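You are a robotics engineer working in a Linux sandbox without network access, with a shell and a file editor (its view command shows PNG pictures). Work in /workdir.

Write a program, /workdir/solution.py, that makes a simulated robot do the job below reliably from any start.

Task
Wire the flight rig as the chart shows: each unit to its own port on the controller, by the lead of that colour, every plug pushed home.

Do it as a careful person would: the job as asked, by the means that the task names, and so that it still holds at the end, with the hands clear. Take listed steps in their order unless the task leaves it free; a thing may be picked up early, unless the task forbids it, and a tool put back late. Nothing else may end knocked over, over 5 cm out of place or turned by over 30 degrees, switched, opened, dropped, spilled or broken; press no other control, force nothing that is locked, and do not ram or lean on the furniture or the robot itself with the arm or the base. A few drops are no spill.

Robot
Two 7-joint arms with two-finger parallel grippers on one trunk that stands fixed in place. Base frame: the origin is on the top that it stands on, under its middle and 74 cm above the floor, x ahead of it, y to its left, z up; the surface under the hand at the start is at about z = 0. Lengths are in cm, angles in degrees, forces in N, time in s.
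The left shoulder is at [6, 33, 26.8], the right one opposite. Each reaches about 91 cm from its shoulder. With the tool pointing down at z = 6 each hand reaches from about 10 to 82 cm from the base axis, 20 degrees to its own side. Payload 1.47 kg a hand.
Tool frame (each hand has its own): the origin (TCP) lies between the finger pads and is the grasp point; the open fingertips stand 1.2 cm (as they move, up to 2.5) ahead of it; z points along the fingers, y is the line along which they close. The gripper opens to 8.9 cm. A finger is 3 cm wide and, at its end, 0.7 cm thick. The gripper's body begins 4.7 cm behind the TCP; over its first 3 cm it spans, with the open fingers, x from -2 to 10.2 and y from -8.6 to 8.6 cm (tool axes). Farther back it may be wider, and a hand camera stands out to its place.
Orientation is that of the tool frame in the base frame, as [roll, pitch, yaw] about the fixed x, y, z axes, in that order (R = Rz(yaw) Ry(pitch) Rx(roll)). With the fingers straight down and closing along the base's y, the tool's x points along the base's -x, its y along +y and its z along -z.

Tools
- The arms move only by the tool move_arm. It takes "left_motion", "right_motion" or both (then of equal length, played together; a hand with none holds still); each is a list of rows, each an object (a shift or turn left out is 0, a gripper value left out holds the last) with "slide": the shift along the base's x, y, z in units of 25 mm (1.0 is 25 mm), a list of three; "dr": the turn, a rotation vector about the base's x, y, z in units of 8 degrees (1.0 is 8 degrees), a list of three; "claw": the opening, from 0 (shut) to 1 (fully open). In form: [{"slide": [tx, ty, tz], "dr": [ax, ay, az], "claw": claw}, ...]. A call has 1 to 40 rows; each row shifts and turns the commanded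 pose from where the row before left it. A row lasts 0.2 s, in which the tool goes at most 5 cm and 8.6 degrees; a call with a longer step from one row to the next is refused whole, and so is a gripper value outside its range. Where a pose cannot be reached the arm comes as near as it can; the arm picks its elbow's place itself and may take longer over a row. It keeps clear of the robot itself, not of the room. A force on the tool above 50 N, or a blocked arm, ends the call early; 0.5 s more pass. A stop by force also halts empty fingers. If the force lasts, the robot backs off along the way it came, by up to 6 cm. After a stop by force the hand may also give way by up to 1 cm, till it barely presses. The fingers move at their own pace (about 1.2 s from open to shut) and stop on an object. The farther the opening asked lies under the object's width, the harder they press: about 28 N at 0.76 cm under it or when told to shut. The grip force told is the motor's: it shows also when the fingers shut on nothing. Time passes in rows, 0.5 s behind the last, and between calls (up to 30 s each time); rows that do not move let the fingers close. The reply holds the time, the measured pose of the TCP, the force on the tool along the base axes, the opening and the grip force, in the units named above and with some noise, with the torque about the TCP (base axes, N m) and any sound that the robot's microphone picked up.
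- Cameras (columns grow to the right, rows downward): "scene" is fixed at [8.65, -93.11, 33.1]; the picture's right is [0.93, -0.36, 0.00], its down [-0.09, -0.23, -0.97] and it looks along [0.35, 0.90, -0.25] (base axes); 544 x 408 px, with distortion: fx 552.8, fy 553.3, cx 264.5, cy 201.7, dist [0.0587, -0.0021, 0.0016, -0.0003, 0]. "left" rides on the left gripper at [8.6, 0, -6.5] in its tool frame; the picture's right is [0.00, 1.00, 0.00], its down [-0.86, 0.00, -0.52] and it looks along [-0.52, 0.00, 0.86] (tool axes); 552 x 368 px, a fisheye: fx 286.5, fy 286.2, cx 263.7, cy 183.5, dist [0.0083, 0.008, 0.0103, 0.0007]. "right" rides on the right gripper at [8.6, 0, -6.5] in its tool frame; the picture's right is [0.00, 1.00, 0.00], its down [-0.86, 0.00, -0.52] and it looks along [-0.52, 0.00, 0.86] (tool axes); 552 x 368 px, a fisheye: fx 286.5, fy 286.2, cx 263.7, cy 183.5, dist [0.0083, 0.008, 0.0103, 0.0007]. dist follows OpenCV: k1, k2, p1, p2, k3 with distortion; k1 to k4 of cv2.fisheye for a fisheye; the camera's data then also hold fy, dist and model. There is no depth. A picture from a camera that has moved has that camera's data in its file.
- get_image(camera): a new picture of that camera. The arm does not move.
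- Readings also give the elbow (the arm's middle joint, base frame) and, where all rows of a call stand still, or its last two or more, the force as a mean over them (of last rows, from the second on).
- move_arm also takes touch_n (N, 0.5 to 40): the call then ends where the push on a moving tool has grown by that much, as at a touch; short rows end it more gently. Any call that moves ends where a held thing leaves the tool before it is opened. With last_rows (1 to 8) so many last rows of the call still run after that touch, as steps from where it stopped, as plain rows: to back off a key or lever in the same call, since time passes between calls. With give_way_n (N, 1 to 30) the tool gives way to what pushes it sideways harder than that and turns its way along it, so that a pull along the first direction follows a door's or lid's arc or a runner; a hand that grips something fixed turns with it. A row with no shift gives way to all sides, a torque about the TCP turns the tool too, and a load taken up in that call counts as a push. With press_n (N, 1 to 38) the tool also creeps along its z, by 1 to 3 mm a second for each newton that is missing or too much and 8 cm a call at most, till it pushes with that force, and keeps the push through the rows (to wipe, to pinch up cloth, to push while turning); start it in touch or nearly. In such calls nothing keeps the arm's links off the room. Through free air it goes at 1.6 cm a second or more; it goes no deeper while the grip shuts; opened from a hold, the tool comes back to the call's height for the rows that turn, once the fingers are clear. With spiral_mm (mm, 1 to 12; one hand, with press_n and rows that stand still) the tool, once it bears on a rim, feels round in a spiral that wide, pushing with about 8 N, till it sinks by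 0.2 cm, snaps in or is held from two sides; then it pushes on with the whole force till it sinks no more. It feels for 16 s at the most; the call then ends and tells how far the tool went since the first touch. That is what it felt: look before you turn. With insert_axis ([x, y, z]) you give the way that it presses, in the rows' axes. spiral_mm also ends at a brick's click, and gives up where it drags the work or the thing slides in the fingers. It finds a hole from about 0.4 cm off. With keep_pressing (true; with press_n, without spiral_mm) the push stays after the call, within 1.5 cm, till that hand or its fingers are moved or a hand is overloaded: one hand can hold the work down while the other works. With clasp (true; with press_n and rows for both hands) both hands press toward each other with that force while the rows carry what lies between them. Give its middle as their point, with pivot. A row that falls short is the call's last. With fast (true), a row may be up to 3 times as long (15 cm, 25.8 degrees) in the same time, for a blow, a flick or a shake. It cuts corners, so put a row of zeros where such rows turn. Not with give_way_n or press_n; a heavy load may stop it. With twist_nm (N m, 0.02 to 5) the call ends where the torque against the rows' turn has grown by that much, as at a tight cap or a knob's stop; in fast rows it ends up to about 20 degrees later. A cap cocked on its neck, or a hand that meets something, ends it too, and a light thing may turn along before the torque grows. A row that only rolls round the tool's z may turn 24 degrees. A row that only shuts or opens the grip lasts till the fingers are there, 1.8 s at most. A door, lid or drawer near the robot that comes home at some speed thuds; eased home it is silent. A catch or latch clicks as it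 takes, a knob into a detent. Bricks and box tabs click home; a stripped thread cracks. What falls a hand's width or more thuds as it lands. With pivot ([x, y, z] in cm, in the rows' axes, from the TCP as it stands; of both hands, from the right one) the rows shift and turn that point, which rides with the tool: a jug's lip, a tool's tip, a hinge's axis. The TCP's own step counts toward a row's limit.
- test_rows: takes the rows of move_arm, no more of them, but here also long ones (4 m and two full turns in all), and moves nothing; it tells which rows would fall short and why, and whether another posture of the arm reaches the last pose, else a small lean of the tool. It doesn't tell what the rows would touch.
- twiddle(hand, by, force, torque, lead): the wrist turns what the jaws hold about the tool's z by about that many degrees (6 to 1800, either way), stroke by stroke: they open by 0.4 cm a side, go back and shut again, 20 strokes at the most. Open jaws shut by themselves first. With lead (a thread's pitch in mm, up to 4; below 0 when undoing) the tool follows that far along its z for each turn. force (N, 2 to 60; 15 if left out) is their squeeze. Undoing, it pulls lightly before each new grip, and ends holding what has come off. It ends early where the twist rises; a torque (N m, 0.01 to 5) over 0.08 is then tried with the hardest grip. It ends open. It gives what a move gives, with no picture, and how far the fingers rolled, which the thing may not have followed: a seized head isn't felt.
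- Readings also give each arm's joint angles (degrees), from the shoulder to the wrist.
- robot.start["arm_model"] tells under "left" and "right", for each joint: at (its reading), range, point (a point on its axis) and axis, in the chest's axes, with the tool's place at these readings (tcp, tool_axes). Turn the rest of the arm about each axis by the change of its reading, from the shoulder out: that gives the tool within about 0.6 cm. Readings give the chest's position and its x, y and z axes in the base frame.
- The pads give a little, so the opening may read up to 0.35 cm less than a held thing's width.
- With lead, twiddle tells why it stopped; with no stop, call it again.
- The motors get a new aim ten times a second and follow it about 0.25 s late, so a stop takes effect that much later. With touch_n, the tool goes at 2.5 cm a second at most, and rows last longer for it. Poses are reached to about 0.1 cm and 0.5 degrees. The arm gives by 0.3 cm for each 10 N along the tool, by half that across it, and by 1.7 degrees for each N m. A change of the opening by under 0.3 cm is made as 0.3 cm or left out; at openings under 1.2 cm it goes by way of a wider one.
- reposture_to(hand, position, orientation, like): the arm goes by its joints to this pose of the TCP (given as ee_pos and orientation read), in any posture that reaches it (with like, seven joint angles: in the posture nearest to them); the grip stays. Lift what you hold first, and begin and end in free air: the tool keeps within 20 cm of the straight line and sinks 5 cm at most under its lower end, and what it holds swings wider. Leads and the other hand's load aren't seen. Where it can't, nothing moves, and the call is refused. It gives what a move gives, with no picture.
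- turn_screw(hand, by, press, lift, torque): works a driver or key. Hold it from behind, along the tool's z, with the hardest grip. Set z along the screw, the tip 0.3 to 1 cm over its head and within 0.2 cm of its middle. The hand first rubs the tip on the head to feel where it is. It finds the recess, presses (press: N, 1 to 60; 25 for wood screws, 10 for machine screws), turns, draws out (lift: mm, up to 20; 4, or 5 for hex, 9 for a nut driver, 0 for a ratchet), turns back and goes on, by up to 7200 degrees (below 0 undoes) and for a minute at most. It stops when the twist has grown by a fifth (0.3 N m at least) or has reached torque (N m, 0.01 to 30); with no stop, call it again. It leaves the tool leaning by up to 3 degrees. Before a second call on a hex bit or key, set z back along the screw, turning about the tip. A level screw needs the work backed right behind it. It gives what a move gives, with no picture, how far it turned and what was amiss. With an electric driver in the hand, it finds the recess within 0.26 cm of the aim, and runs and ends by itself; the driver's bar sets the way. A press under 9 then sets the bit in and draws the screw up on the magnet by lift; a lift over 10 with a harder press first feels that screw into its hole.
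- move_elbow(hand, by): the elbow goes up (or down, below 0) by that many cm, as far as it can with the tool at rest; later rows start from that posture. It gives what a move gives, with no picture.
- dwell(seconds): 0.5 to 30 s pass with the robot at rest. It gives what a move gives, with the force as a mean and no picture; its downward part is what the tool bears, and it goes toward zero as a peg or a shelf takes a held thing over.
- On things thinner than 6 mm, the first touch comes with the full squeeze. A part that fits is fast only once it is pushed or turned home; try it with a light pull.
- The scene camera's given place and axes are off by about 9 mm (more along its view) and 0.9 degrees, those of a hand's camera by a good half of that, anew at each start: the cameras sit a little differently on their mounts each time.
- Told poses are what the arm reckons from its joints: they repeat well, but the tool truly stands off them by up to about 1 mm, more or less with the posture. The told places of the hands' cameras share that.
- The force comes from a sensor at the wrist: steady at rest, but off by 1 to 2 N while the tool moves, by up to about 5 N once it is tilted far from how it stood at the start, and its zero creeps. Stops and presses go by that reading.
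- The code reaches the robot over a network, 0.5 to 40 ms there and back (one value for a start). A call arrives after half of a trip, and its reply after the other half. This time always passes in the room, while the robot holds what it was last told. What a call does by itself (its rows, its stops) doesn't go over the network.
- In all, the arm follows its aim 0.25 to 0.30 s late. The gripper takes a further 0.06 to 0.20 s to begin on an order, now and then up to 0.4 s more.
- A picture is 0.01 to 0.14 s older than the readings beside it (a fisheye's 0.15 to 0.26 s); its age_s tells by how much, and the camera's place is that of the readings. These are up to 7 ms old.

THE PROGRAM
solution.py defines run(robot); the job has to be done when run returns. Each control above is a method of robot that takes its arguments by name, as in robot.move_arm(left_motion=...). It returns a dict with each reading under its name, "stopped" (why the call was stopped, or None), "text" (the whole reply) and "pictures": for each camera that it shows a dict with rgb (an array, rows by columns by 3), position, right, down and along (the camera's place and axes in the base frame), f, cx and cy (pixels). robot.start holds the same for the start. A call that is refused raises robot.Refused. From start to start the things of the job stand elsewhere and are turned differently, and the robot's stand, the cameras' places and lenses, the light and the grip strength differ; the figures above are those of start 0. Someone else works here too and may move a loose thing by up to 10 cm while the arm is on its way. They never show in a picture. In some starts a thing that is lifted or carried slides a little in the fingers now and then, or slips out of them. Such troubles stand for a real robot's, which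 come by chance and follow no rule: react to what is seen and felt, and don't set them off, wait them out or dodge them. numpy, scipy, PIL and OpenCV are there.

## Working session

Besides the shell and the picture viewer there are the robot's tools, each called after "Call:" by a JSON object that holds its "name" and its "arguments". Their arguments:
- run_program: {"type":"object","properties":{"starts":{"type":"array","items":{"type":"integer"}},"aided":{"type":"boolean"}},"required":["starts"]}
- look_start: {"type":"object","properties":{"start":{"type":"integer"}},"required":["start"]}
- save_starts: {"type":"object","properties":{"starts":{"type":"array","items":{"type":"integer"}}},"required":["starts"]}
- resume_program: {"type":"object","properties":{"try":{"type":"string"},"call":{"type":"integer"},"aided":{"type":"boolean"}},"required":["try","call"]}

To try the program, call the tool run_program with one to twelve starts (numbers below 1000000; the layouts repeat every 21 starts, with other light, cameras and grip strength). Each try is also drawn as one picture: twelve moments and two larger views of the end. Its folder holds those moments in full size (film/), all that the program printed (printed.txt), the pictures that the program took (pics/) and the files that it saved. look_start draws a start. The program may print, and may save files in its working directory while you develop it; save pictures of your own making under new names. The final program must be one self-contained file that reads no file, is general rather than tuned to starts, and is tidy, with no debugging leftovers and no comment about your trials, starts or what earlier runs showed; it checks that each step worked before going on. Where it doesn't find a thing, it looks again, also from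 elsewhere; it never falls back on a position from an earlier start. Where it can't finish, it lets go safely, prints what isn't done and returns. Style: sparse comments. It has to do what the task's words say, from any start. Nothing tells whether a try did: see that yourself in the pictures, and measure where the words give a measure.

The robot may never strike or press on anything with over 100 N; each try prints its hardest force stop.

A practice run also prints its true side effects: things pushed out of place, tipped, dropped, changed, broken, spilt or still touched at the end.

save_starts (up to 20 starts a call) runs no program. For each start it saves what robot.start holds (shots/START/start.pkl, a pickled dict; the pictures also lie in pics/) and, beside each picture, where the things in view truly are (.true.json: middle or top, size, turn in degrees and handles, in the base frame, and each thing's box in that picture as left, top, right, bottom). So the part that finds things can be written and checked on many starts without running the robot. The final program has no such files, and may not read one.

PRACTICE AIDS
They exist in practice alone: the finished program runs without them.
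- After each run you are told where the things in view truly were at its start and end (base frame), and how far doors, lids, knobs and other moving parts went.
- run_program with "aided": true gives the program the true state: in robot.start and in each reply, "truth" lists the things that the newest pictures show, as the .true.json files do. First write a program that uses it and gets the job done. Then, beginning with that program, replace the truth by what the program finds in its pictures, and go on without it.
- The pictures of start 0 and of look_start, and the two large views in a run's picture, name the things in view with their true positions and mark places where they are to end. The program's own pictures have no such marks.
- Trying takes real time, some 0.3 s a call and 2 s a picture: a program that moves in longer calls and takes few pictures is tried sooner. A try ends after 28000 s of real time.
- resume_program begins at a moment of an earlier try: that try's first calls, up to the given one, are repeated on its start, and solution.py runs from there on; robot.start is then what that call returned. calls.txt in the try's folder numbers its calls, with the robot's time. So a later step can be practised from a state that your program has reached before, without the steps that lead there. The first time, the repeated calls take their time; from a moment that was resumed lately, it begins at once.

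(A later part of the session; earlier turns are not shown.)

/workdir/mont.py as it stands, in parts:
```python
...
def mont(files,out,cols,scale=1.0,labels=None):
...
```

View /workdir/v/a.png

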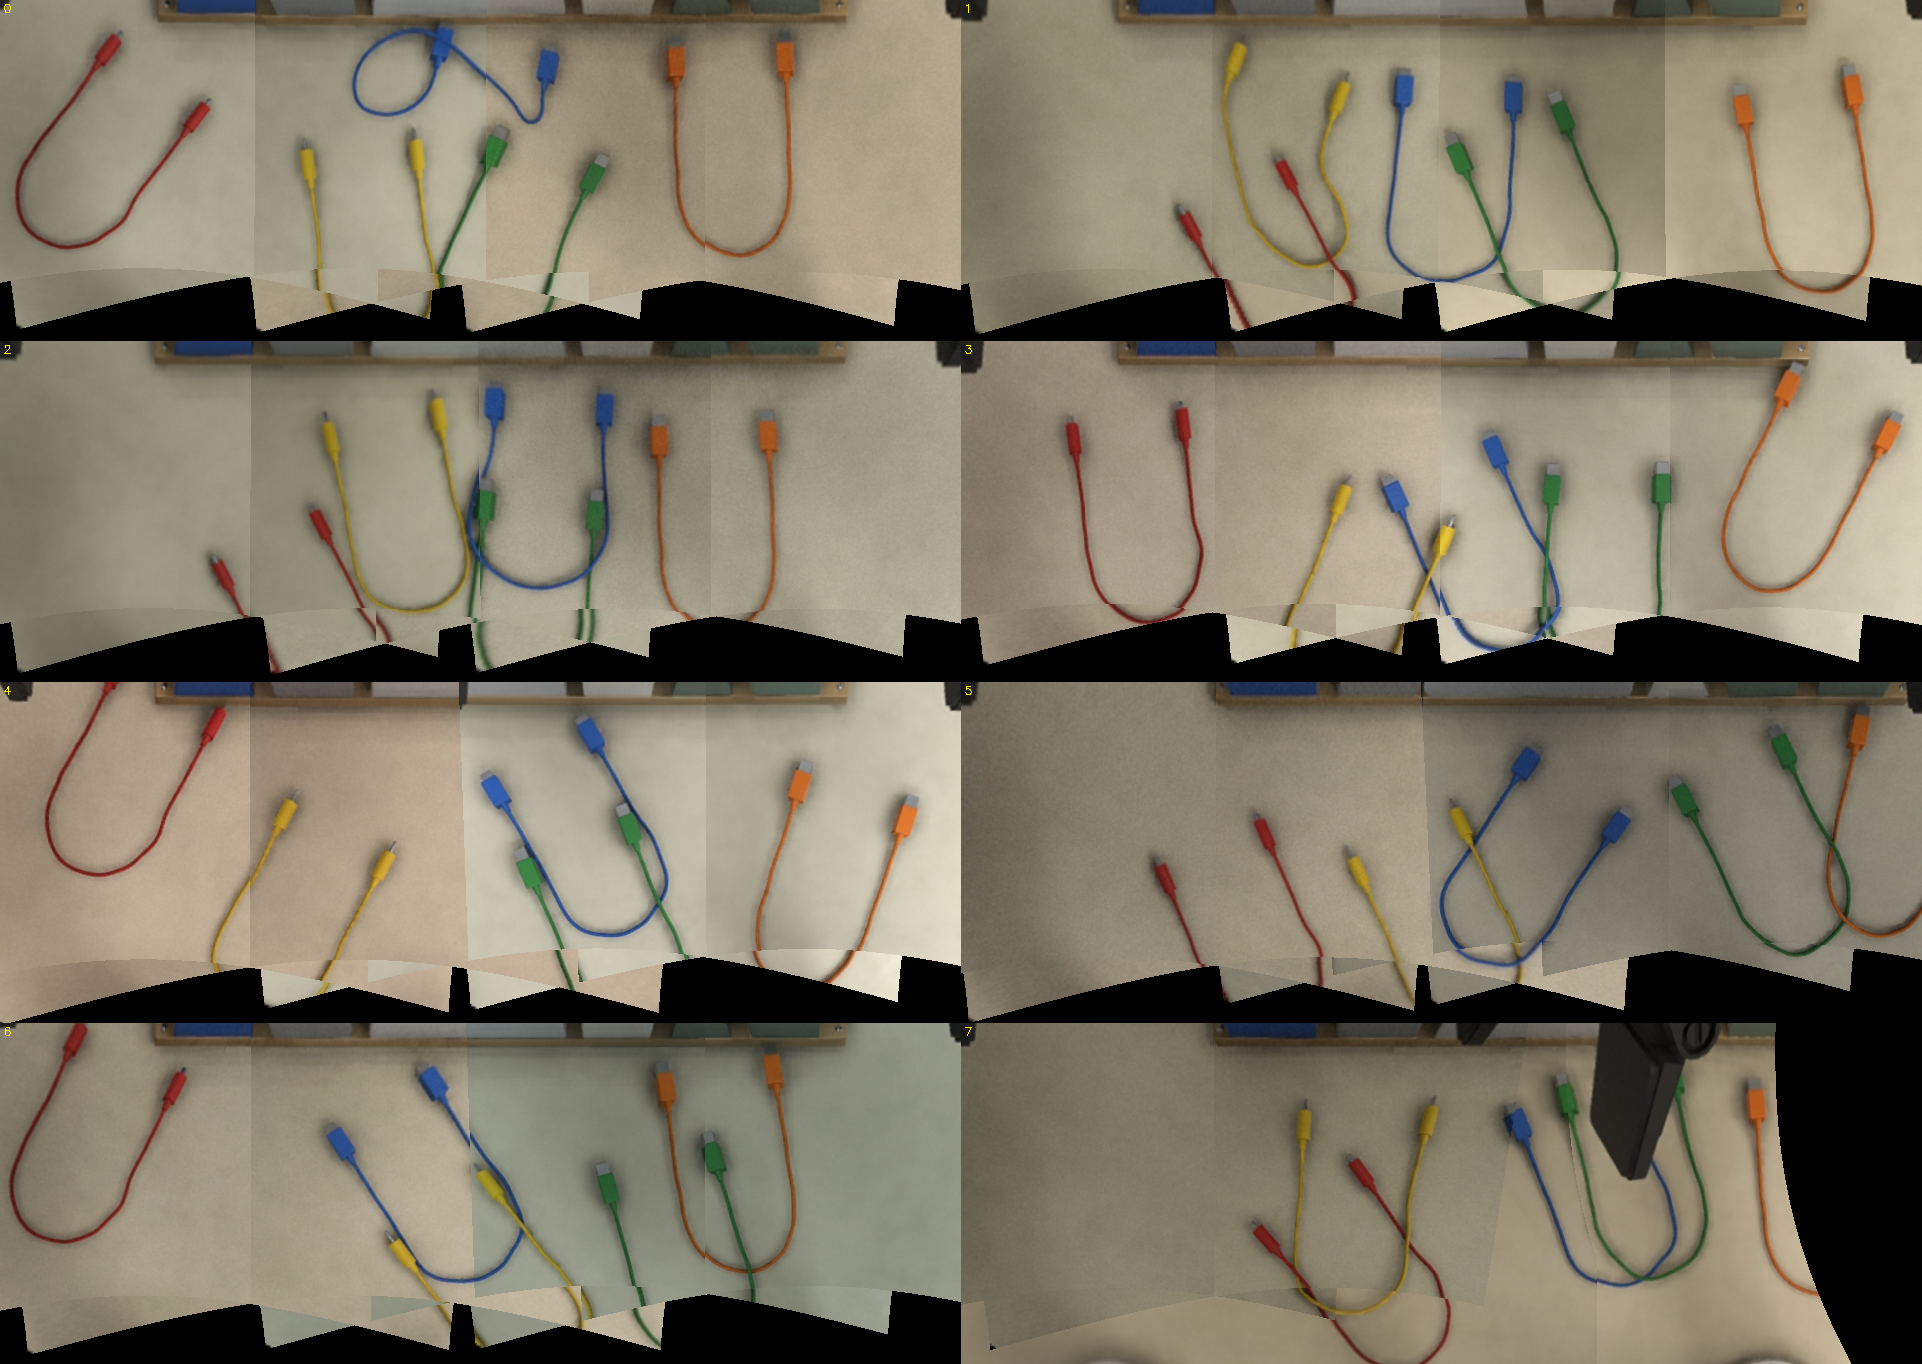

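```bash
cd /workdir && ls && cat src/a_head.py src/b_view.py src/c_rig.py
```

```text
dev.py
e1.py
e2.py
e3.py
e4.py
e5.py
explib.py
geo.py
mont.py
pics
runs
shots
solution.py
src
start0
t1.py
t2.py
t3.py
t4.py
t5.py
t6.py
tr.py
v
"""Wires the flight rig: finds the sockets and the plugs with the hand cameras and pushes each plug home.

Lengths are in cm, angles in degrees, forces in N.
"""
from collections import namedtuple

import cv2
import numpy as np
from scipy import ndimage
from scipy.optimize import least_squares
from scipy.spatial.transform import Rotation

UP = np.array([0.0, 0.0, 1.0])
TOOL_DOWN = np.diag([-1.0, 1.0, -1.0])
CAMERA_AT = np.array([8.6, 0.0, -6.5])

Kind = namedtuple("Kind", "round width height tip tip_width tip_height cord")
BARREL = Kind(True, 1.3, 1.3, 0.9, 0.55, 0.55, 0.36)
JACK = Kind(True, 1.3, 1.3, 1.4, 0.35, 0.35, 0.36)
FLAT = Kind(False, 1.7, 1.1, 0.9, 1.2, 0.45, 0.36)
BLOCK = Kind(False, 1.6, 1.3, 1.3, 1.17, 0.8, 0.36)
BODY = 2.8
RELIEF = 0.9

# Sockets from left to right: name, row of the chart, kind, rough offset from the controller's middle.
Socket = namedtuple("Socket", "name row kind offset")
SOCKETS = [
    Socket("battery", 0, BARREL, 25.35), Socket("receiver", 1, JACK, 15.3),
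    Socket("POWER", 0, BARREL, 7.6), Socket("RADIO", 1, JACK, 3.8), Socket("AIR", 2, FLAT, 0.0),
    Socket("AIL", 3, BLOCK, -3.8), Socket("ELEV", 4, BLOCK, -7.6),
    Socket("airspeed", 2, FLAT, -14.7), Socket("aileron", 3, BLOCK, -23.2), Socket("elevator", 4, BLOCK, -31.7),
]
SOCKET_HEIGHT = 4.5


def heading(yaw):
    return np.array([np.cos(np.radians(yaw)), np.sin(np.radians(yaw)), 0.0])


def frame(yaw=0.0, pitch=0.0, roll=0.0):
    """Axes ahead, left and up; a positive pitch raises the first."""
    return Rotation.from_euler("ZYX", [yaw, -pitch, roll], degrees=True).as_matrix()


def tool(yaw=0.0, tilt=0.0, roll=0.0):
    return frame(yaw, tilt, roll) @ TOOL_DOWN


def wrap(angle):
    return (angle + 180.0) % 360.0 - 180.0


class View:
    """A fisheye picture; mount is the correction (shift, turn) of its camera, in the camera's axes."""

    def __init__(self, picture, mount):
        self.rgb = picture["rgb"]
        self.mount = mount
        self.focal = np.array([picture["f"], picture["fy"]], float)
        self.centre = np.array([picture["cx"], picture["cy"]], float)
        self.dist = np.array(picture["dist"], float)
        self.told_at = np.array(picture["position"], float)
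        u, _, vt = np.linalg.svd(np.array([picture["right"], picture["down"], picture["along"]], float).T)
        self.told_axes = u @ vt

    def pose(self, mount=None):
        mount = self.mount if mount is None else mount
        return self.told_at + self.told_axes @ mount[:3], self.told_axes @ Rotation.from_rotvec(mount[3:]).as_matrix()

    def _stretch(self, angle):
        k, a = self.dist, angle * angle
        return 1 + a * (k[0] + a * (k[1] + a * (k[2] + a * k[3])))

    def project(self, points, mount=None):
        at, axes = self.pose(mount)
        q = (np.asarray(points) - at) @ axes
        r = np.hypot(q[..., 0], q[..., 1]) + 1e-9
        angle = np.arctan2(r, q[..., 2])
        return q[..., :2] * (angle * self._stretch(angle) / r)[..., None] * self.focal + self.centre

    def rays(self, pixels):
        xy = (np.asarray(pixels, float) - self.centre) / self.focal
        r = np.linalg.norm(xy, axis=-1) + 1e-9
        angle = r
        for _ in range(8):
            angle = r / self._stretch(angle)
        return np.concatenate([xy * (np.sin(angle) / r)[..., None], np.cos(angle)[..., None]], -1) @ self.pose()[1].T

    def on_level(self, pixels, z):
        at, rays = self.pose()[0], self.rays(pixels)
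        return at + rays * ((z - at[2]) / np.minimum(rays[..., 2], -1e-3))[..., None]

    def shows(self, pixels, margin=2):
        h, w = self.rgb.shape[:2]
        u, v = pixels[..., 0], pixels[..., 1]
        return (u >= margin) & (u <= w - 1 - margin) & (v >= margin) & (v <= h - 1 - margin)

    def sample(self, image, points):
        pixels = self.project(points).astype(np.float32)
        return cv2.remap(image, pixels[..., 0], pixels[..., 1], cv2.INTER_LINEAR), self.shows(pixels)


def grid(origin, across, down, half_width, half_height, step):
    a = np.arange(-round(half_width / step), round(half_width / step) + 1) * step
    b = np.arange(-round(half_height / step), round(half_height / step) + 1) * step
    return origin + a[None, :, None] * across + b[:, None, None] * down


class Rig:
    """The row of sockets: its middle, the way the plugs go in, and each socket's offset along the row."""

    def __init__(self, middle, yaw, offsets=None):
        self.middle, self.yaw = np.array(middle, float), float(yaw)
        self.offsets = np.array([s.offset for s in SOCKETS]) if offsets is None else np.array(offsets)
        self.axes = frame(self.yaw)
        self.ahead, self.left = self.axes[:, 0], self.axes[:, 1]
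        self.sockets = self.middle + self.offsets[:, None] * self.left

    def local(self, points):
        """Depth behind the faces, offset along the row, and height above the table."""
        return (np.asarray(points) - self.middle * [1, 1, 0]) @ self.axes


def dark_spots(view, points, step):
    """Dark patches that stand alone on an even ground, in the plane sampled by points: (pixel, width, height)."""
    value, seen = view.sample(view.rgb.max(axis=2).astype(np.float32), points)
    value = cv2.GaussianBlur(value, (0, 0), 0.04 / step)
    size = 2 * int(0.65 / step) + 1
    ground = cv2.morphologyEx(value, cv2.MORPH_CLOSE, np.ones((size, size), np.uint8))
    labels, _ = ndimage.label(value < 0.7 * ground)
    near, far, spots = int(round(0.2 / step)), int(round(0.42 / step)), []
    for n, (rows, cols) in enumerate(ndimage.find_objects(labels), 1):
        r0, r1, c0, c1 = rows.start - far, rows.stop + far, cols.start - far, cols.stop + far
        width, height = (cols.stop - cols.start) * step, (rows.stop - rows.start) * step
        if min(r0, c0) < 0 or r1 > value.shape[0] or c1 > value.shape[1] or not seen[r0:r1, c0:c1].all():
            continue
        if not (0.2 < width < 2.2 and 0.2 < height < 1.6):
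            continue
        patch, inside = value[r0:r1, c0:c1], labels[r0:r1, c0:c1] == n
        distance = ndimage.distance_transform_edt(~inside)
        ring = patch[(distance > near) & (distance <= far)]
        low, face = np.percentile(ring, [2, 50])
        dark = np.percentile(patch[inside], 30)
        if dark > 0.72 * face or face - low > 0.4 * (face - dark) or inside.sum() * step ** 2 < 0.6 * width * height:
            continue
        weight = np.clip(((face - patch) / (face - dark) - 0.25) / 0.4, 0, 1) * (distance <= near)
        where = np.indices(patch.shape).reshape(2, -1).T * step
        spread = np.sqrt(12 * np.diag(np.cov(where.T, aweights=weight.ravel())))
        centre = np.tensordot(weight, points[r0:r1, c0:c1], 2) / weight.sum()
        spots.append((view.project(centre), spread[1], spread[0]))
    return spots


def size_error(kind, width, height):
    shrink = 0.87 if kind.round else 1.0
    return max(abs(np.log(width / (shrink * (kind.tip_width + 0.12)))),
               abs(np.log(height / (shrink * (kind.tip_height + 0.12)))))


def find_rig(views):
    """The rough place of the row of sockets, from their pattern; None where it doesn't show."""
    places, misfit = [], []
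    for view in views:
        at, axes = view.pose()
        ahead = heading(np.degrees(np.arctan2(axes[1, 2], axes[0, 2])))
        origin = at * [1, 1, 0] + 22 * ahead + SOCKET_HEIGHT * UP
        for pixel, width, height in dark_spots(view, grid(origin, np.cross(ahead, UP), -UP, 34, 9, 0.05), 0.05):
            place = view.on_level(pixel, SOCKET_HEIGHT)
            scale = (place - at) @ ahead / 22
            places.append(place)
            misfit.append([size_error(s.kind, width * scale, height * scale) for s in SOCKETS])
    if len(places) < 6:
        return None
    places, alike = np.array(places), np.exp(-(np.array(misfit) / 0.4) ** 2)
    offsets = np.array([s.offset for s in SOCKETS])
    best = (5.0, None)
    for yaw in np.arange(-30.0, 30.1, 1.0):
        local = places @ frame(yaw)
        middles = local[:, None, :2] - offsets[None, :, None] * [0, 1]
        for guess in middles[alike > 0.3]:
            weight = alike * np.exp(-0.5 * (((middles - guess) / [1.0, 0.9]) ** 2).sum(-1))
            score = weight.max(axis=0).sum()
            if score > best[0]:
                middle = np.tensordot(weight, middles, 2) / weight.sum()
                best = (score, Rig(frame(yaw) @ [*middle, SOCKET_HEIGHT], yaw))
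    return best[1]


def spot_socket(view, rig, index, reach):
    """The pixel of a socket's middle, if it shows within reach of where it is expected."""
    place, kind = rig.sockets[index], SOCKETS[index].kind
    sight = place - view.pose()[0]
    distance = np.linalg.norm(sight)
    if distance > 32 or sight @ rig.ahead < 0.42 * distance or not view.shows(view.project(place)):
        return None
    found = []
    for pixel, width, height in dark_spots(view, grid(place, -rig.left, -UP, 1.4 + reach, 1.2 + reach, 0.03), 0.03):
        ray = view.rays(pixel)
        miss = np.linalg.norm(ray * (sight @ rig.ahead) / (ray @ rig.ahead) - sight)
        if miss < reach and size_error(kind, width, height) < (0.45 if kind.round else 0.25):
            found.append((miss, pixel))
    return min(found, key=lambda f: f[0])[1] if found else None


def adjust(rig, mounts, sightings):
    """Fits the rig and the cameras' mounts (changed in place) to sightings (hand, view, sockets, pixels).

    Returns the rig and the misses in pixels.
    """
    hands = list(mounts)
    rough = np.array([s.offset for s in SOCKETS])

    def unpack(x):
        return Rig(x[:3], x[3], x[4:14]), dict(zip(hands, x[14:].reshape(-1, 6)))

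    def misses(x):
        row, mount = unpack(x)
        return np.concatenate([view.project(row.sockets[which], mount[hand]) - pixels
                               for hand, view, which, pixels in sightings])

    def cost(x):
        prior = [(x[4:14] - rough) / 0.5, (x[14:].reshape(-1, 6) / ([0.6] * 3 + [0.015] * 3)).ravel()]
        return np.concatenate([misses(x).ravel() / 0.7, *prior])

    start = np.concatenate([rig.middle, [rig.yaw], rig.offsets, *mounts.values()])
    x = least_squares(cost, start, loss="soft_l1", x_scale="jac").x
    rig, fitted = unpack(x)
    for hand in hands:
        mounts[hand][:] = fitted[hand]
    return rig, np.linalg.norm(misses(x), axis=1)


def sight_sockets(rig, views, reach):
    sightings = []
    for hand, view in views:
        pixels = {i: spot_socket(view, rig, i, reach) for i in range(len(SOCKETS))}
        which = [i for i, pixel in pixels.items() if pixel is not None]
        if which:
            sightings.append((hand, view, which, np.array([pixels[i] for i in which])))
    return sightings
```

```bash
cd /workdir && cat dev.py explib.py e5.py mont.py tr.py
```

```text
import glob,pickle,time,sys
for f in sorted(glob.glob('/workdir/src/*.py')): exec(compile(open(f).read(),f,'exec'))
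from mont import mont
np.set_printoptions(precision=2,suppress=True,linewidth=200)
def calib(L,verbose=False):
    mounts={'left':np.zeros(6),'right':np.zeros(6)}
    for l in L: l['view']=View(l['pic'],mounts[l['hand']])
    rig=find_rig([l['view'] for l in L if l['tag']=='coarse'])
    if rig is None: return None,None,None,None
    if verbose: print('coarse',rig.middle,rig.yaw)
    V=[(l['hand'],l['view']) for l in L if l['tag'] in('coarse','cal')]
    for reach in (1.3,0.4):
        S=sight_sockets(rig,V,reach)
        rig,m=adjust(rig,mounts,S)
    return rig,mounts,S,m
import numpy as np, pickle, time
from scipy.spatial.transform import Rotation as Rot
DOWN=np.diag([-1.,1.,-1.])
def ori(yaw=0,tilt=0,roll=0):
    return Rot.from_euler('ZYX',[yaw,-tilt,roll],degrees=True).as_matrix()@DOWN
class Bot:
    def __init__(s,robot):
        s.r=robot; s.last=robot.start; s.log=[]
        s.cmd={h:s.pose(h) for h in ('left','right')}
    def pose(s,h):
        return np.array(s.last[h+'_ee_pos'],float), Rot.from_euler('xyz',s.last[h+'_orientation'],degrees=True).as_matrix()
    def call(s,name,**k):
        s.last=getattr(s.r,name)(**k); return s.last
    def go(s,h,p=None,R=None,claw=None,step=3.0,turn=7.,hold=1,**k):
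        p0,R0=s.cmd[h]
        p=p0 if p is None else np.array(p,float); R=R0 if R is None else R
        d=p-p0
        w=Rot.from_matrix(R@R0.T).as_rotvec(degrees=True)
        n=int(max(1,np.ceil(np.linalg.norm(d)/step),np.ceil(np.linalg.norm(w)/turn)))
        row={'slide':list(d/n/2.5),'dr':list(w/n/8)}
        if claw is not None: row['claw']=claw
        rows=[row]*n+[{'slide':[0,0,0]}]*hold
        r=s.call('move_arm',**{h+'_motion':rows},**k)
        s.cmd[h]=(p,R)
        if r['stopped']: print('stopped',r['stopped']); s.cmd[h]=s.pose(h)
        e=np.linalg.norm(s.pose(h)[0]-p)
        return r
    def look(s,h,tag=''):
        r=s.r.get_image(camera=h)
        pic=dict(r['pictures'][h])
        s.log.append({'tag':tag,'hand':h,'pic':pic,'pos':s.last.get(h+'_ee_pos'),'ori':s.last.get(h+'_orientation'),'width':s.last.get(h+'_width'),'joints':s.last.get(h+'_joint angles'),'truth':r.get('truth')})
        return r
    def save(s,name='log.pkl'):
        pickle.dump(s.log,open(name,'wb'))
def show(r,h,tag=''):
    print(tag,r['clock'],r[h+'_ee_pos'],r[h+'_orientation'],'F',r[h+'_contact_force'],'M',r[h+'_moment'],'w',r[h+'_width'],r[h+'_grip_force'],r['stopped'],[l for l in r['text'].split('\n') if l.split(':')[0] not in r or 'sound' in l or 'hear' in l])
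def plugs(r,col):
    return [(t['centre'],t['yaw'],t['tilt']) for t in r['truth'] if t['name']==col+' plug']
def extra(r): return [l[:330] for l in r['text'].split('\n') if l.split(':')[0] not in r or 'heard' in l]
def settle(b,h,p,R,n=4):
    for k in range(n):
        b.cmd[h]=b.pose(h); b.go(h,p,R,hold=2,step=2)
        if np.abs(b.pose(h)[0]-p).max()<0.04: break
    return k
def run(robot):
    b=Bot(robot)
    b.go('right',[30,-40,25],ori())
    h='left'
    for mode,col,c,yaw,tip,hh,sy in (('own','yellow',(39,9),-7,1.4,1.3,3.8),('spiral','blue',(38.9,1.1),5,.9,1.1,0),('press','red',(33.9,14.3),-38,.9,1.3,7.6)):
        a=np.radians(yaw); u=np.array([np.cos(a),np.sin(a),0]); tot=3.7+tip
        g=np.array([*c,0])+u*(tot/2-tip-1.9)
        b.cmd[h]=b.pose(h); b.go(h,g+[0,0,10],ori(yaw),claw=0.3)
        b.go(h,g+[0,0,3.2],step=1,hold=2); settle(b,h,g+[0,0,2.68],ori(yaw))
        r=b.go(h,claw=0,hold=3); z0=r[h+'_ee_pos'][2]
        b.go(h,b.cmd[h][0]+[0,0,6],step=1)
        T=np.array([44-tip-1.9,1.2+sy,4.5-hh/2+z0])
        b.cmd[h]=b.pose(h); b.go(h,T+[-2,0,2],ori()); 
        off=np.array([-.4,.25,.25]) if mode=='spiral' else np.array([-.4,0,0])
        print(col,mode,settle(b,h,T+off,ori()),(b.pose(h)[0]-T).round(2))
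        F0=np.array(b.last[h+'_contact_force'])
        def st(r): print('  ',r['clock'],(b.pose(h)[0]-T).round(2),r[h+'_orientation'],r[h+'_contact_force'],r[h+'_moment'],r['stopped'],extra(r))
        if mode=='own':
            for k in range(22):
                F=np.array(b.last[h+'_contact_force'])-F0
                w=Rot.from_matrix(ori()@b.pose(h)[1].T).as_rotvec(degrees=True)
                d=np.array([.25,0.025*F[1],0.025*F[2]])
                r=b.call('move_arm',left_motion=[{'slide':list(d/2.5),'dr':list(.7*w/8)}]+[{'slide':[0,0,0]}]*2); st(r)
                if 'snap' in r['text'] or r[h+'_contact_force'][0]<-32: break
        else:
            try:
                k=dict(spiral_mm=5) if mode=='spiral' else {}
                r=b.call('move_arm',left_motion=[{'slide':[0,0,0]}]*12,press_n=24,insert_axis=[1,0,0],**k); st(r)
            except robot.Refused as e: print(e)
        r=b.look(h,'in'); print(plugs(r,col))
        b.cmd[h]=b.pose(h)
        r=b.go(h,claw=0.27,hold=4); st(r)
        r=b.go(h,b.pose(h)[0]+[-1,0,5])
        r=b.look(h,'end'); print(plugs(r,col))
    b.save()
import sys, cv2, numpy as np
def mont(files,out,cols,scale=1.0,labels=None):
    ims=[]
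    for i,f in enumerate(files):
        im=cv2.imread(f) if isinstance(f,str) else f.copy()
        if scale!=1: im=cv2.resize(im,None,fx=scale,fy=scale,interpolation=cv2.INTER_CUBIC)
        l=labels[i] if labels else (f[-32:] if isinstance(f,str) else str(i))
        cv2.putText(im,l,(3,12),0,0.4,(0,255,255),1)
        ims.append(im)
    h=max(i.shape[0] for i in ims); w=max(i.shape[1] for i in ims)
    rows=(len(ims)+cols-1)//cols
    M=np.zeros((rows*h,cols*w,3),np.uint8)
    for k,im in enumerate(ims):
        r,c=divmod(k,cols); M[r*h:r*h+im.shape[0],c*w:c*w+im.shape[1]]=im
    cv2.imwrite(out,M)
if __name__=='__main__':
    mont(sys.argv[4:],sys.argv[1],int(sys.argv[2]),float(sys.argv[3]))
import json,glob,sys
def truth(s):
    T={}
    for f in glob.glob(f'shots/{s}/pics/*.true.json'):
        for t in json.load(open(f))['things']:
            T[(t['name'],tuple(t.get('centre',[])))]=t
    return list(T.values())
if __name__=='__main__':
  for s in range(0,23):
    T=truth(s)
    print(s, ' | '.join(f"{t['name'][:1]} {t['centre'][0]:.0f},{t['centre'][1]:.0f},{t['centre'][2]} y{t['yaw']+90:.0f}"+(f" t{t['tilt']}" if t['tilt']!=90 else '')+(f" {t['size']}" if t['size'][0]<t['size'][1] else '') for t in sorted(T,key=lambda t:t['name']) if 'plug' in t['name']), [ (t['name'],t['centre'],t['yaw']) for t in T if 'plug' not in t['name'] and 'lead' not in t['name']])
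```

View /workdir/start0/pics/000_scene.png

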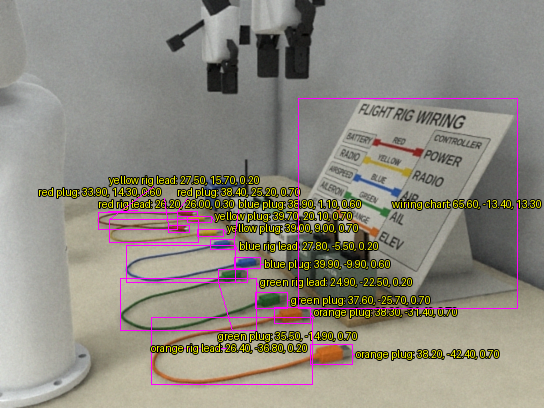

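```bash
cd /workdir && cat e3.py && python3 tr.py | cut -c1-260 && ls v runs && cat shots/0/pics/000_left.true.json | head -c 2500
```

```text
def run(robot):
    b=Bot(robot); t0=time.time()
    b.go('right',[30,-40,25],ori())
    for h,sg in (('left',1),('right',-1)):
        b.go(h,[32,sg*14,18],ori(0,30)); b.look(h,'coarse')
        y0=8 if h=='left' else -14
        for yaw,tilt,roll,dy,d,el in ((0,45,0,sg*10,17,25),(30,30,0,0,17,38),(0,30,22,-sg*4,17,38),(-30,30,0,0,17,38),(0,30,-22,sg*4,17,38),(0,45,0,-sg*8,17,25)):
            R=ori(yaw,tilt,roll); a=np.radians(yaw); e=np.radians(el)
            cam=np.array([43.5,y0+dy,4.2])+d*np.array([-np.cos(e)*np.cos(a),-np.cos(e)*np.sin(a),np.sin(e)])
            b.go(h,cam-R@[8.6,0,-6.5],R); b.look(h,'cal')
        b.go(h,[37,y0+sg*8,9],ori()); b.look(h,'cal')
        b.go(h,[37,y0-sg*4,9],ori()); b.look(h,'cal')
        b.go(h,[33,sg*12,19],ori(0,-8)); b.look(h,'top')
        b.go(h,[33,sg*33,19],ori(0,-8)); b.look(h,'top')
        b.go(h,[30,sg*40,25],ori())
    b.save(); print(time.time()-t0)
0 b 40,-10,0.6 y5 | b 39,1,0.6 y5 | g 38,-26,0.7 y11 | g 36,-15,0.7 y11 | o 38,-42,0.7 y-1 | o 38,-31,0.7 y-1 | r 38,25,0.7 y-33 | r 34,14,0.6 y-38 | y 40,20,0.7 y-9 | y 39,9,0.7 y-7 [('wiring chart', [65.6, -13.4, 13.3], -92.0)]
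1 b 39,-7,0.6 y-12 | b 42,4,0.6 y-12 | g 28,-11,0.7 y-28 | g 31,-1,0.7 y-25 | o 40,-30,0.7 y2 | o 40,-19,0.7 y2 | r 41,37,0.7 y-37 | r 34,29,0.7 y-37 | y 30,17,0.7 y8 | y 31,7,0.7 y7 [('wiring chart', [66.2, -5.9, 13.3], -93.0)]
2 b 36,-7,0.6 y-1 | b 37,4,0.6 y-4 | g 35,-12,0.7 y22 | g 30,-2,0.7 y22 | o 37,-41,0.7 y10 | o 35,-30,0.7 y10 | r 24,25,0.7 y28 | r 29,16,0.7 y28 | y 40,20,0.7 y-20 | y 36,10,0.7 y-20 [('wiring chart', [64.9, 0.3, 13.3], -88.0)]
3 b 36,5,0.6 y-10 | b 38,16,0.6 y-10 | g 32,-13,0.7 y-5 | g 33,-2,0.7 y-5 | o 38,-41,0.7 y16 | o 36,-31,0.7 y16 | r 42,40,0.7 y-4 | r 41,29,0.7 y-4 | y 34,22,0.7 y6 | y 36,12,0.7 y2 [('wiring chart', [64.3, -1.0, 13.3], -89.0)]
4 b 33,-10,0.6 y9 | b 32,1,0.6 y8 | g 30,-29,0.7 y-27 | g 35,-19,0.7 y-27 | o 33,-47,0.7 y-36 | o 40,-38,0.7 y-36 | r 34,32,0.7 y12 | r 36,21,0.7 y12 | y 42,12,0.7 y-9 | y 40,1,0.7 y-10 [('wiring chart', [65.1, -5.5, 13.3], -94.0)]
5 b 31,2,0.6 y-24 | b 35,12,0.6 y-23 | g 38,-15,0.7 y22 | g 36,-4,0.7 y22 | o 35,-33,0.7 y-19 | o 39,-22,0.7 y-19 | r 43,47,0.7 y-14 | r 41,36,0.7 y-14 | y 40,18,0.7 y-12 | y 37,8,0.7 y-12 [('wiring chart', [65.3, -1.9, 13.3], -89.0)]
6 b 39,-12,0.6 y-3 | b 40,-1,0.6 y-3 | g 29,-11,0.7 y-5 | g 30,-0,0.7 y-5 | o 36,-29,0.7 y2 | o 36,-18,0.7 y2 | r 23,26,0.7 y27 | r 28,16,0.7 y27 | y 36,15,0.7 y12 | y 39,4,0.7 y12 [('wiring chart', [65.7, -3.0, 13.3], -90.0)]
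7 b 40,-10,0.6 y24 | b 36,-0,0.6 y24 | g 29,-24,0.7 y-3 | g 29,-13,0.7 y-2 | o 26,-29,0.7 y-24 | o 30,-19,0.7 y-21 | r 25,23,0.7 y22 | r 29,13,0.7 y22 | y 36,22,0.7 y24 | y 41,11,0.7 y24 [('wiring chart', [65.4, -4.4, 13.3], -91.0)]
8 b 40,-5,0.6 y2 | b 40,6,0.6 y2 | g 32,-23,0.7 y2 | g 32,-12,0.7 y2 | o 37,-35,0.7 y-16 | o 40,-24,0.7 y-16 | r 39,26,0.7 y10 | r 41,16,0.7 y10 | y 30,17,0.7 y-16 | y 27,7,0.7 y-16 [('wiring chart', [66.2, 4.1, 13.3], -94.0)]
9 b 35,-5,0.6 y23 | b 30,5,0.6 y25 | g 32,-22,0.7 y-1 | g 31,-11,0.7 y-5 t88 | o 37,-44,0.7 y-26 | o 42,-34,0.7 y-26 | r 36,37,0.7 y8 | r 38,26,0.7 y8 | y 30,10,0.7 y-21 | y 26,-0,0.7 y-22 t88 [('wiring chart', [66.7, -12.3, 13.3], -91.0)]
10 b 40,-6,0.6 y20 | b 36,4,0.6 y20 | g 28,-20,0.7 y-2 | g 29,-9,0.7 y-2 | o 40,-41,0.7 y12 | o 38,-30,0.7 y12 | r 37,40,0.7 y23 | r 41,29,0.7 y20 | y 38,23,0.7 y-10 t89 | y 37,12,0.7 y-9 [('wiring chart', [64.5, 1.9, 13.3], -89.0)]
11 b 40,-11,0.6 y31 | b 35,-2,0.6 y31 | g 31,-15,0.7 y21 t89 | g 27,-5,0.7 y23 | o 32,-42,0.7 y-18 | o 36,-32,0.7 y-18 | r 47,36,0.7 y-28 | r 42,27,0.7 y-28 | y 33,19,0.7 y-27 | y 28,10,0.7 y-27 [('wiring chart', [65.3, 1.7, 13.3], -86.0)]
12 b 41,-0,0.6 y7 | b 40,11,0.6 y7 | g 37,-6,0.7 y17 | g 34,4,0.7 y18 | o 23,-23,0.7 y-27 | o 28,-13,0.7 y-21 t89 | r 40,43,0.7 y9 | r 42,32,0.7 y9 | y 28,17,0.7 y-12 | y 26,6,0.7 y-13 [('wiring chart', [65.3, 0.6, 13.3], -96.0)]
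13 b 31,-17,0.6 y-35 | b 38,-8,0.6 y-35 | g 39,-34,0.7 y26 | g 34,-24,0.7 y27 | o 39,-52,0.7 y-13 | o 41,-42,0.7 y-12 | r 26,28,0.7 y24 | r 31,18,0.7 y24 | y 27,8,0.7 y25 | y 32,-2,0.7 y25 t87 [('wiring chart', [63.8, -17.8, 13.3], -92.0)]
14 b 41,-9,0.6 y8 | b 39,2,0.6 y8 | g 32,-22,0.7 y15 | g 30,-11,0.7 y13 | o 38,-32,0.7 y-5 | o 39,-20,0.7 y-3 | r 31,24,0.7 y13 | r 33,14,0.7 y8 | y 30,9,0.7 y-18 t89 | y 28,-1,0.7 y-17 [('wiring chart', [64.3, -2.0, 13.3], -89.0)]
15 b 40,5,0.6 y33 | b 34,14,0.6 y33 | g 33,-23,0.7 y16 | g 30,-13,0.7 y16 | o 41,-29,0.7 y9 | o 40,-18,0.7 y9 | r 44,40,0.7 y-27 | r 39,30,0.7 y-27 | y 23,8,0.7 y37 | y 30,-1,0.7 y37 t88 [('wiring chart', [64.5, 6.1, 13.3], -94.0)]
16 b 41,2,0.6 y5 | b 40,13,0.6 y5 | g 30,-15,0.7 y5 | g 29,-4,0.7 y5 | o 34,-33,0.7 y-26 | o 39,-23,0.7 y-26 | r 39,39,0.7 y-3 | r 39,28,0.7 y-3 | y 30,11,0.7 y-6 t88 | y 29,-0,0.7 y-7 [('wiring chart', [65.3, -2.4, 13.3], -96.0)]
17 b 40,-18,0.6 y21 | b 36,-8,0.6 y22 | g 41,-23,0.7 y11 | g 38,-13,0.7 y13 | o 39,-42,0.7 y5 | o 38,-32,0.7 y5 | r 24,17,0.7 y42 t88 | r 31,8,0.7 y36 | y 36,14,0.6 y-4 | y 36,1,0.6 y-15 [('wiring chart', [66.4, -19.3, 13.3], -92.0)]
18 b 37,4,0.6 y18 | b 33,15,0.6 y18 | g 32,-26,0.7 y-28 | g 37,-16,0.7 y-28 | o 42,-47,0.7 y9 | o 40,-36,0.7 y8 | r 38,38,0.7 y15 | r 41,27,0.7 y15 | y 28,8,0.6 y23 | y 32,-3,0.7 y23 [('wiring chart', [64.5, -1.8, 13.3], -92.0)]
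19 b 41,-7,0.6 y-2 | b 40,4,0.6 y6 | g 36,-22,0.7 y-24 | g 39,-13,0.7 y-21 | o 37,-44,0.7 y-11 | o 39,-33,0.7 y-11 | r 36,27,0.7 y-34 | r 30,18,0.7 y-36 | y 38,20,0.7 y-15 | y 35,9,0.7 y-14 [('wiring chart', [64.4, 0.4, 13.3], -93.0)]
20 b 38,2,0.6 y10 | b 36,13,0.6 y10 | g 28,-23,0.7 y-2 | g 28,-12,0.7 y-2 | o 34,-45,0.7 y-17 | o 38,-35,0.7 y-17 | r 46,38,0.7 y-37 | r 39,30,0.7 y-37 | y 34,19,0.7 y13 | y 36,9,0.7 y10 [('wiring chart', [64.5, -7.5, 13.3], -93.0)]
21 b 40,-10,0.6 y5 | b 39,1,0.6 y5 | g 38,-26,0.7 y11 | g 36,-15,0.7 y11 | o 38,-42,0.7 y-1 | o 38,-31,0.7 y-1 | r 38,25,0.7 y-33 | r 34,14,0.6 y-38 | y 40,20,0.7 y-9 | y 39,9,0.7 y-7 [('wiring chart', [65.6, -13.4, 13.3], -92.0)]
22 b 39,-7,0.6 y-12 | b 42,4,0.6 y-12 | g 28,-11,0.7 y-28 | g 31,-1,0.7 y-25 | o 40,-30,0.7 y2 | o 40,-19,0.7 y2 | r 41,37,0.7 y-37 | r 34,29,0.7 y-37 | y 30,17,0.7 y8 | y 31,7,0.7 y7 [('wiring chart', [66.3, -5.9, 13.3], -93.0)]
runs:
002_start1
004_start0
005_start0
006_start0
006_start1
006_start11
006_start12
006_start13
006_start15
006_start17
006_start18
006_start2
006_start5
006_start6
006_start9
007_start0
008_start0

v:
a.png
b.png
{"time_s": 0.0, "things": [{"name": "red rig lead", "centre": [26.2, 26.0, 0.3], "corners": [[32.2, 15.6, 0.6], [36.6, 26.4, 0.7], [23.7, 32.6, 0.2], [19.4, 26.6, 0.3]], "top_z": 0.7, "box": [265, -97, 429, 55]}, {"name": "red plug", "centre": [38.4, 25.2, 0.7], "size": [1.3, 1.3, 4.6], "yaw": -123.0, "tilt": 90, "foot_top_z": [0.0, 1.3], "box": [328, 42, 358, 75]}, {"name": "red plug", "centre": [33.9, 14.3, 0.6], "size": [1.3, 1.3, 4.6], "yaw": -128.0, "tilt": 90, "foot_top_z": [-0.1, 1.4], "box": [239, 2, 267, 34]}, {"name": "yellow rig lead", "centre": [27.5, 15.7, 0.2], "corners": [[36.7, 9.3, 0.7], [37.3, 20.5, 0.7], [22.5, 20.5, 0.2], [21.9,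 11.6, 0.2]], "top_z": 0.7, "box": [206, -88, 328, 47]}, {"name": "yellow plug", "centre": [39.7, 20.1, 0.7], "size": [1.3, 1.3, 5.1], "yaw": -99.0, "tilt": 90, "foot_top_z": [0.0, 1.3], "box": [293, 46, 310, 86]}, {"name": "yellow plug", "centre": [39.0, 9.0, 0.7], "size": [1.3, 1.3, 5.1], "yaw": -97.0, "tilt": 90, "foot_top_z": [0.0, 1.3], "box": [203, 40, 216, 81]}, {"name": "blue rig lead", "centre": [27.8, -5.5, 0.2], "corners": [[22.8, -10.4, 0.2], [37.8, -10.1, 0.6], [36.8, 0.9, 0.6], [22.1, -1.6, 0.2]], "top_z": 0.6, "box": [33, -84, 173, 74]}, {"name": "blue plug", "centre": [39.9, -9.9, 0.6], "size": [1.7, 1.1, 4.6], "yaw": -85.0, "tilt": 90, "foot_top_z": [0.0, 1.1], "box": [69, 62, 92, 99]}, {"name": "blue plug", "centre": [38.9, 1.1, 0.6], "size": [1.7, 1.1, 4.6], "yaw": -85.0, "tilt": 90, "foot_top_z": [0.0, 1.1], "box": [136, 45, 161, 84]}, {"name": "green rig lead", "centre": [24.9, -22.5, 0.2], "corners": [[19.8, -27.3, 0.2], [35.4, -26.1, 0.7], [33.3, -15.3, 0.7], [17.6, -21.2, 0.2]], "top_z": 0.7, "box": [-53, -89, 85, 83]}, {"name": "green plug", "centre": [37.6, -25.7, 0.7], "size": [1.6, 1.3, 5.0], "yaw": -79.0, "tilt": 90, "foot_top_z": [0.0, 1.3], "box": [-9, 61, 17, 100]}, {"name": "green plug", "centre": [35.5, -14.9, 0.7], "size": [1.6, 1.3, 5.0], "yaw": -79.0, "tilt": 90, "foot_top_z": [0.0, 1.3], "box": [33, 34, 63, 78]}, {"name": "orange rig lead", "centre": [26.4, -36.8, 0.2], "corners": [[20.0, -40.2, 0.2], [35.9, -42.4, 0.7], [36.0, -31.4, 0.7], [20.2, -33.3, 0.2]], "top_z": 0.7, "box": [-70, -41, 14, 93]}, {"name": "orange plug", "centre": [38.2, -42.4, 0.7], "size": [1.6, 1.3, 5.0], "yaw": -91.0, "tilt": 90, "foot_top_z": [0.0, 1.3], "box": [-59, 81, -38, 115]}, {"name": "orange plug", "centre": [38.3, -31.4, 0.7], "size": [1.6, 1.3, 5.0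], "yaw": -91.0, "tilt": 90, "foot_top_z":
```

```bash
cd /workdir && cat > t7.py <<'E'
from dev import *
ims=[]
for s in (1,6,11,13):
    L=pickle.load(open(f'runs/006_start{s}/log.pkl','rb'))
    for l in L:
        if l['tag']=='top' and abs(l['pos'][1])<20: ims.append(l['pic']['rgb'][:,:,::-1])
mont(ims,'v/a.png',2,1.0)
E
python3 t7.py
```

```text
(no output)
```

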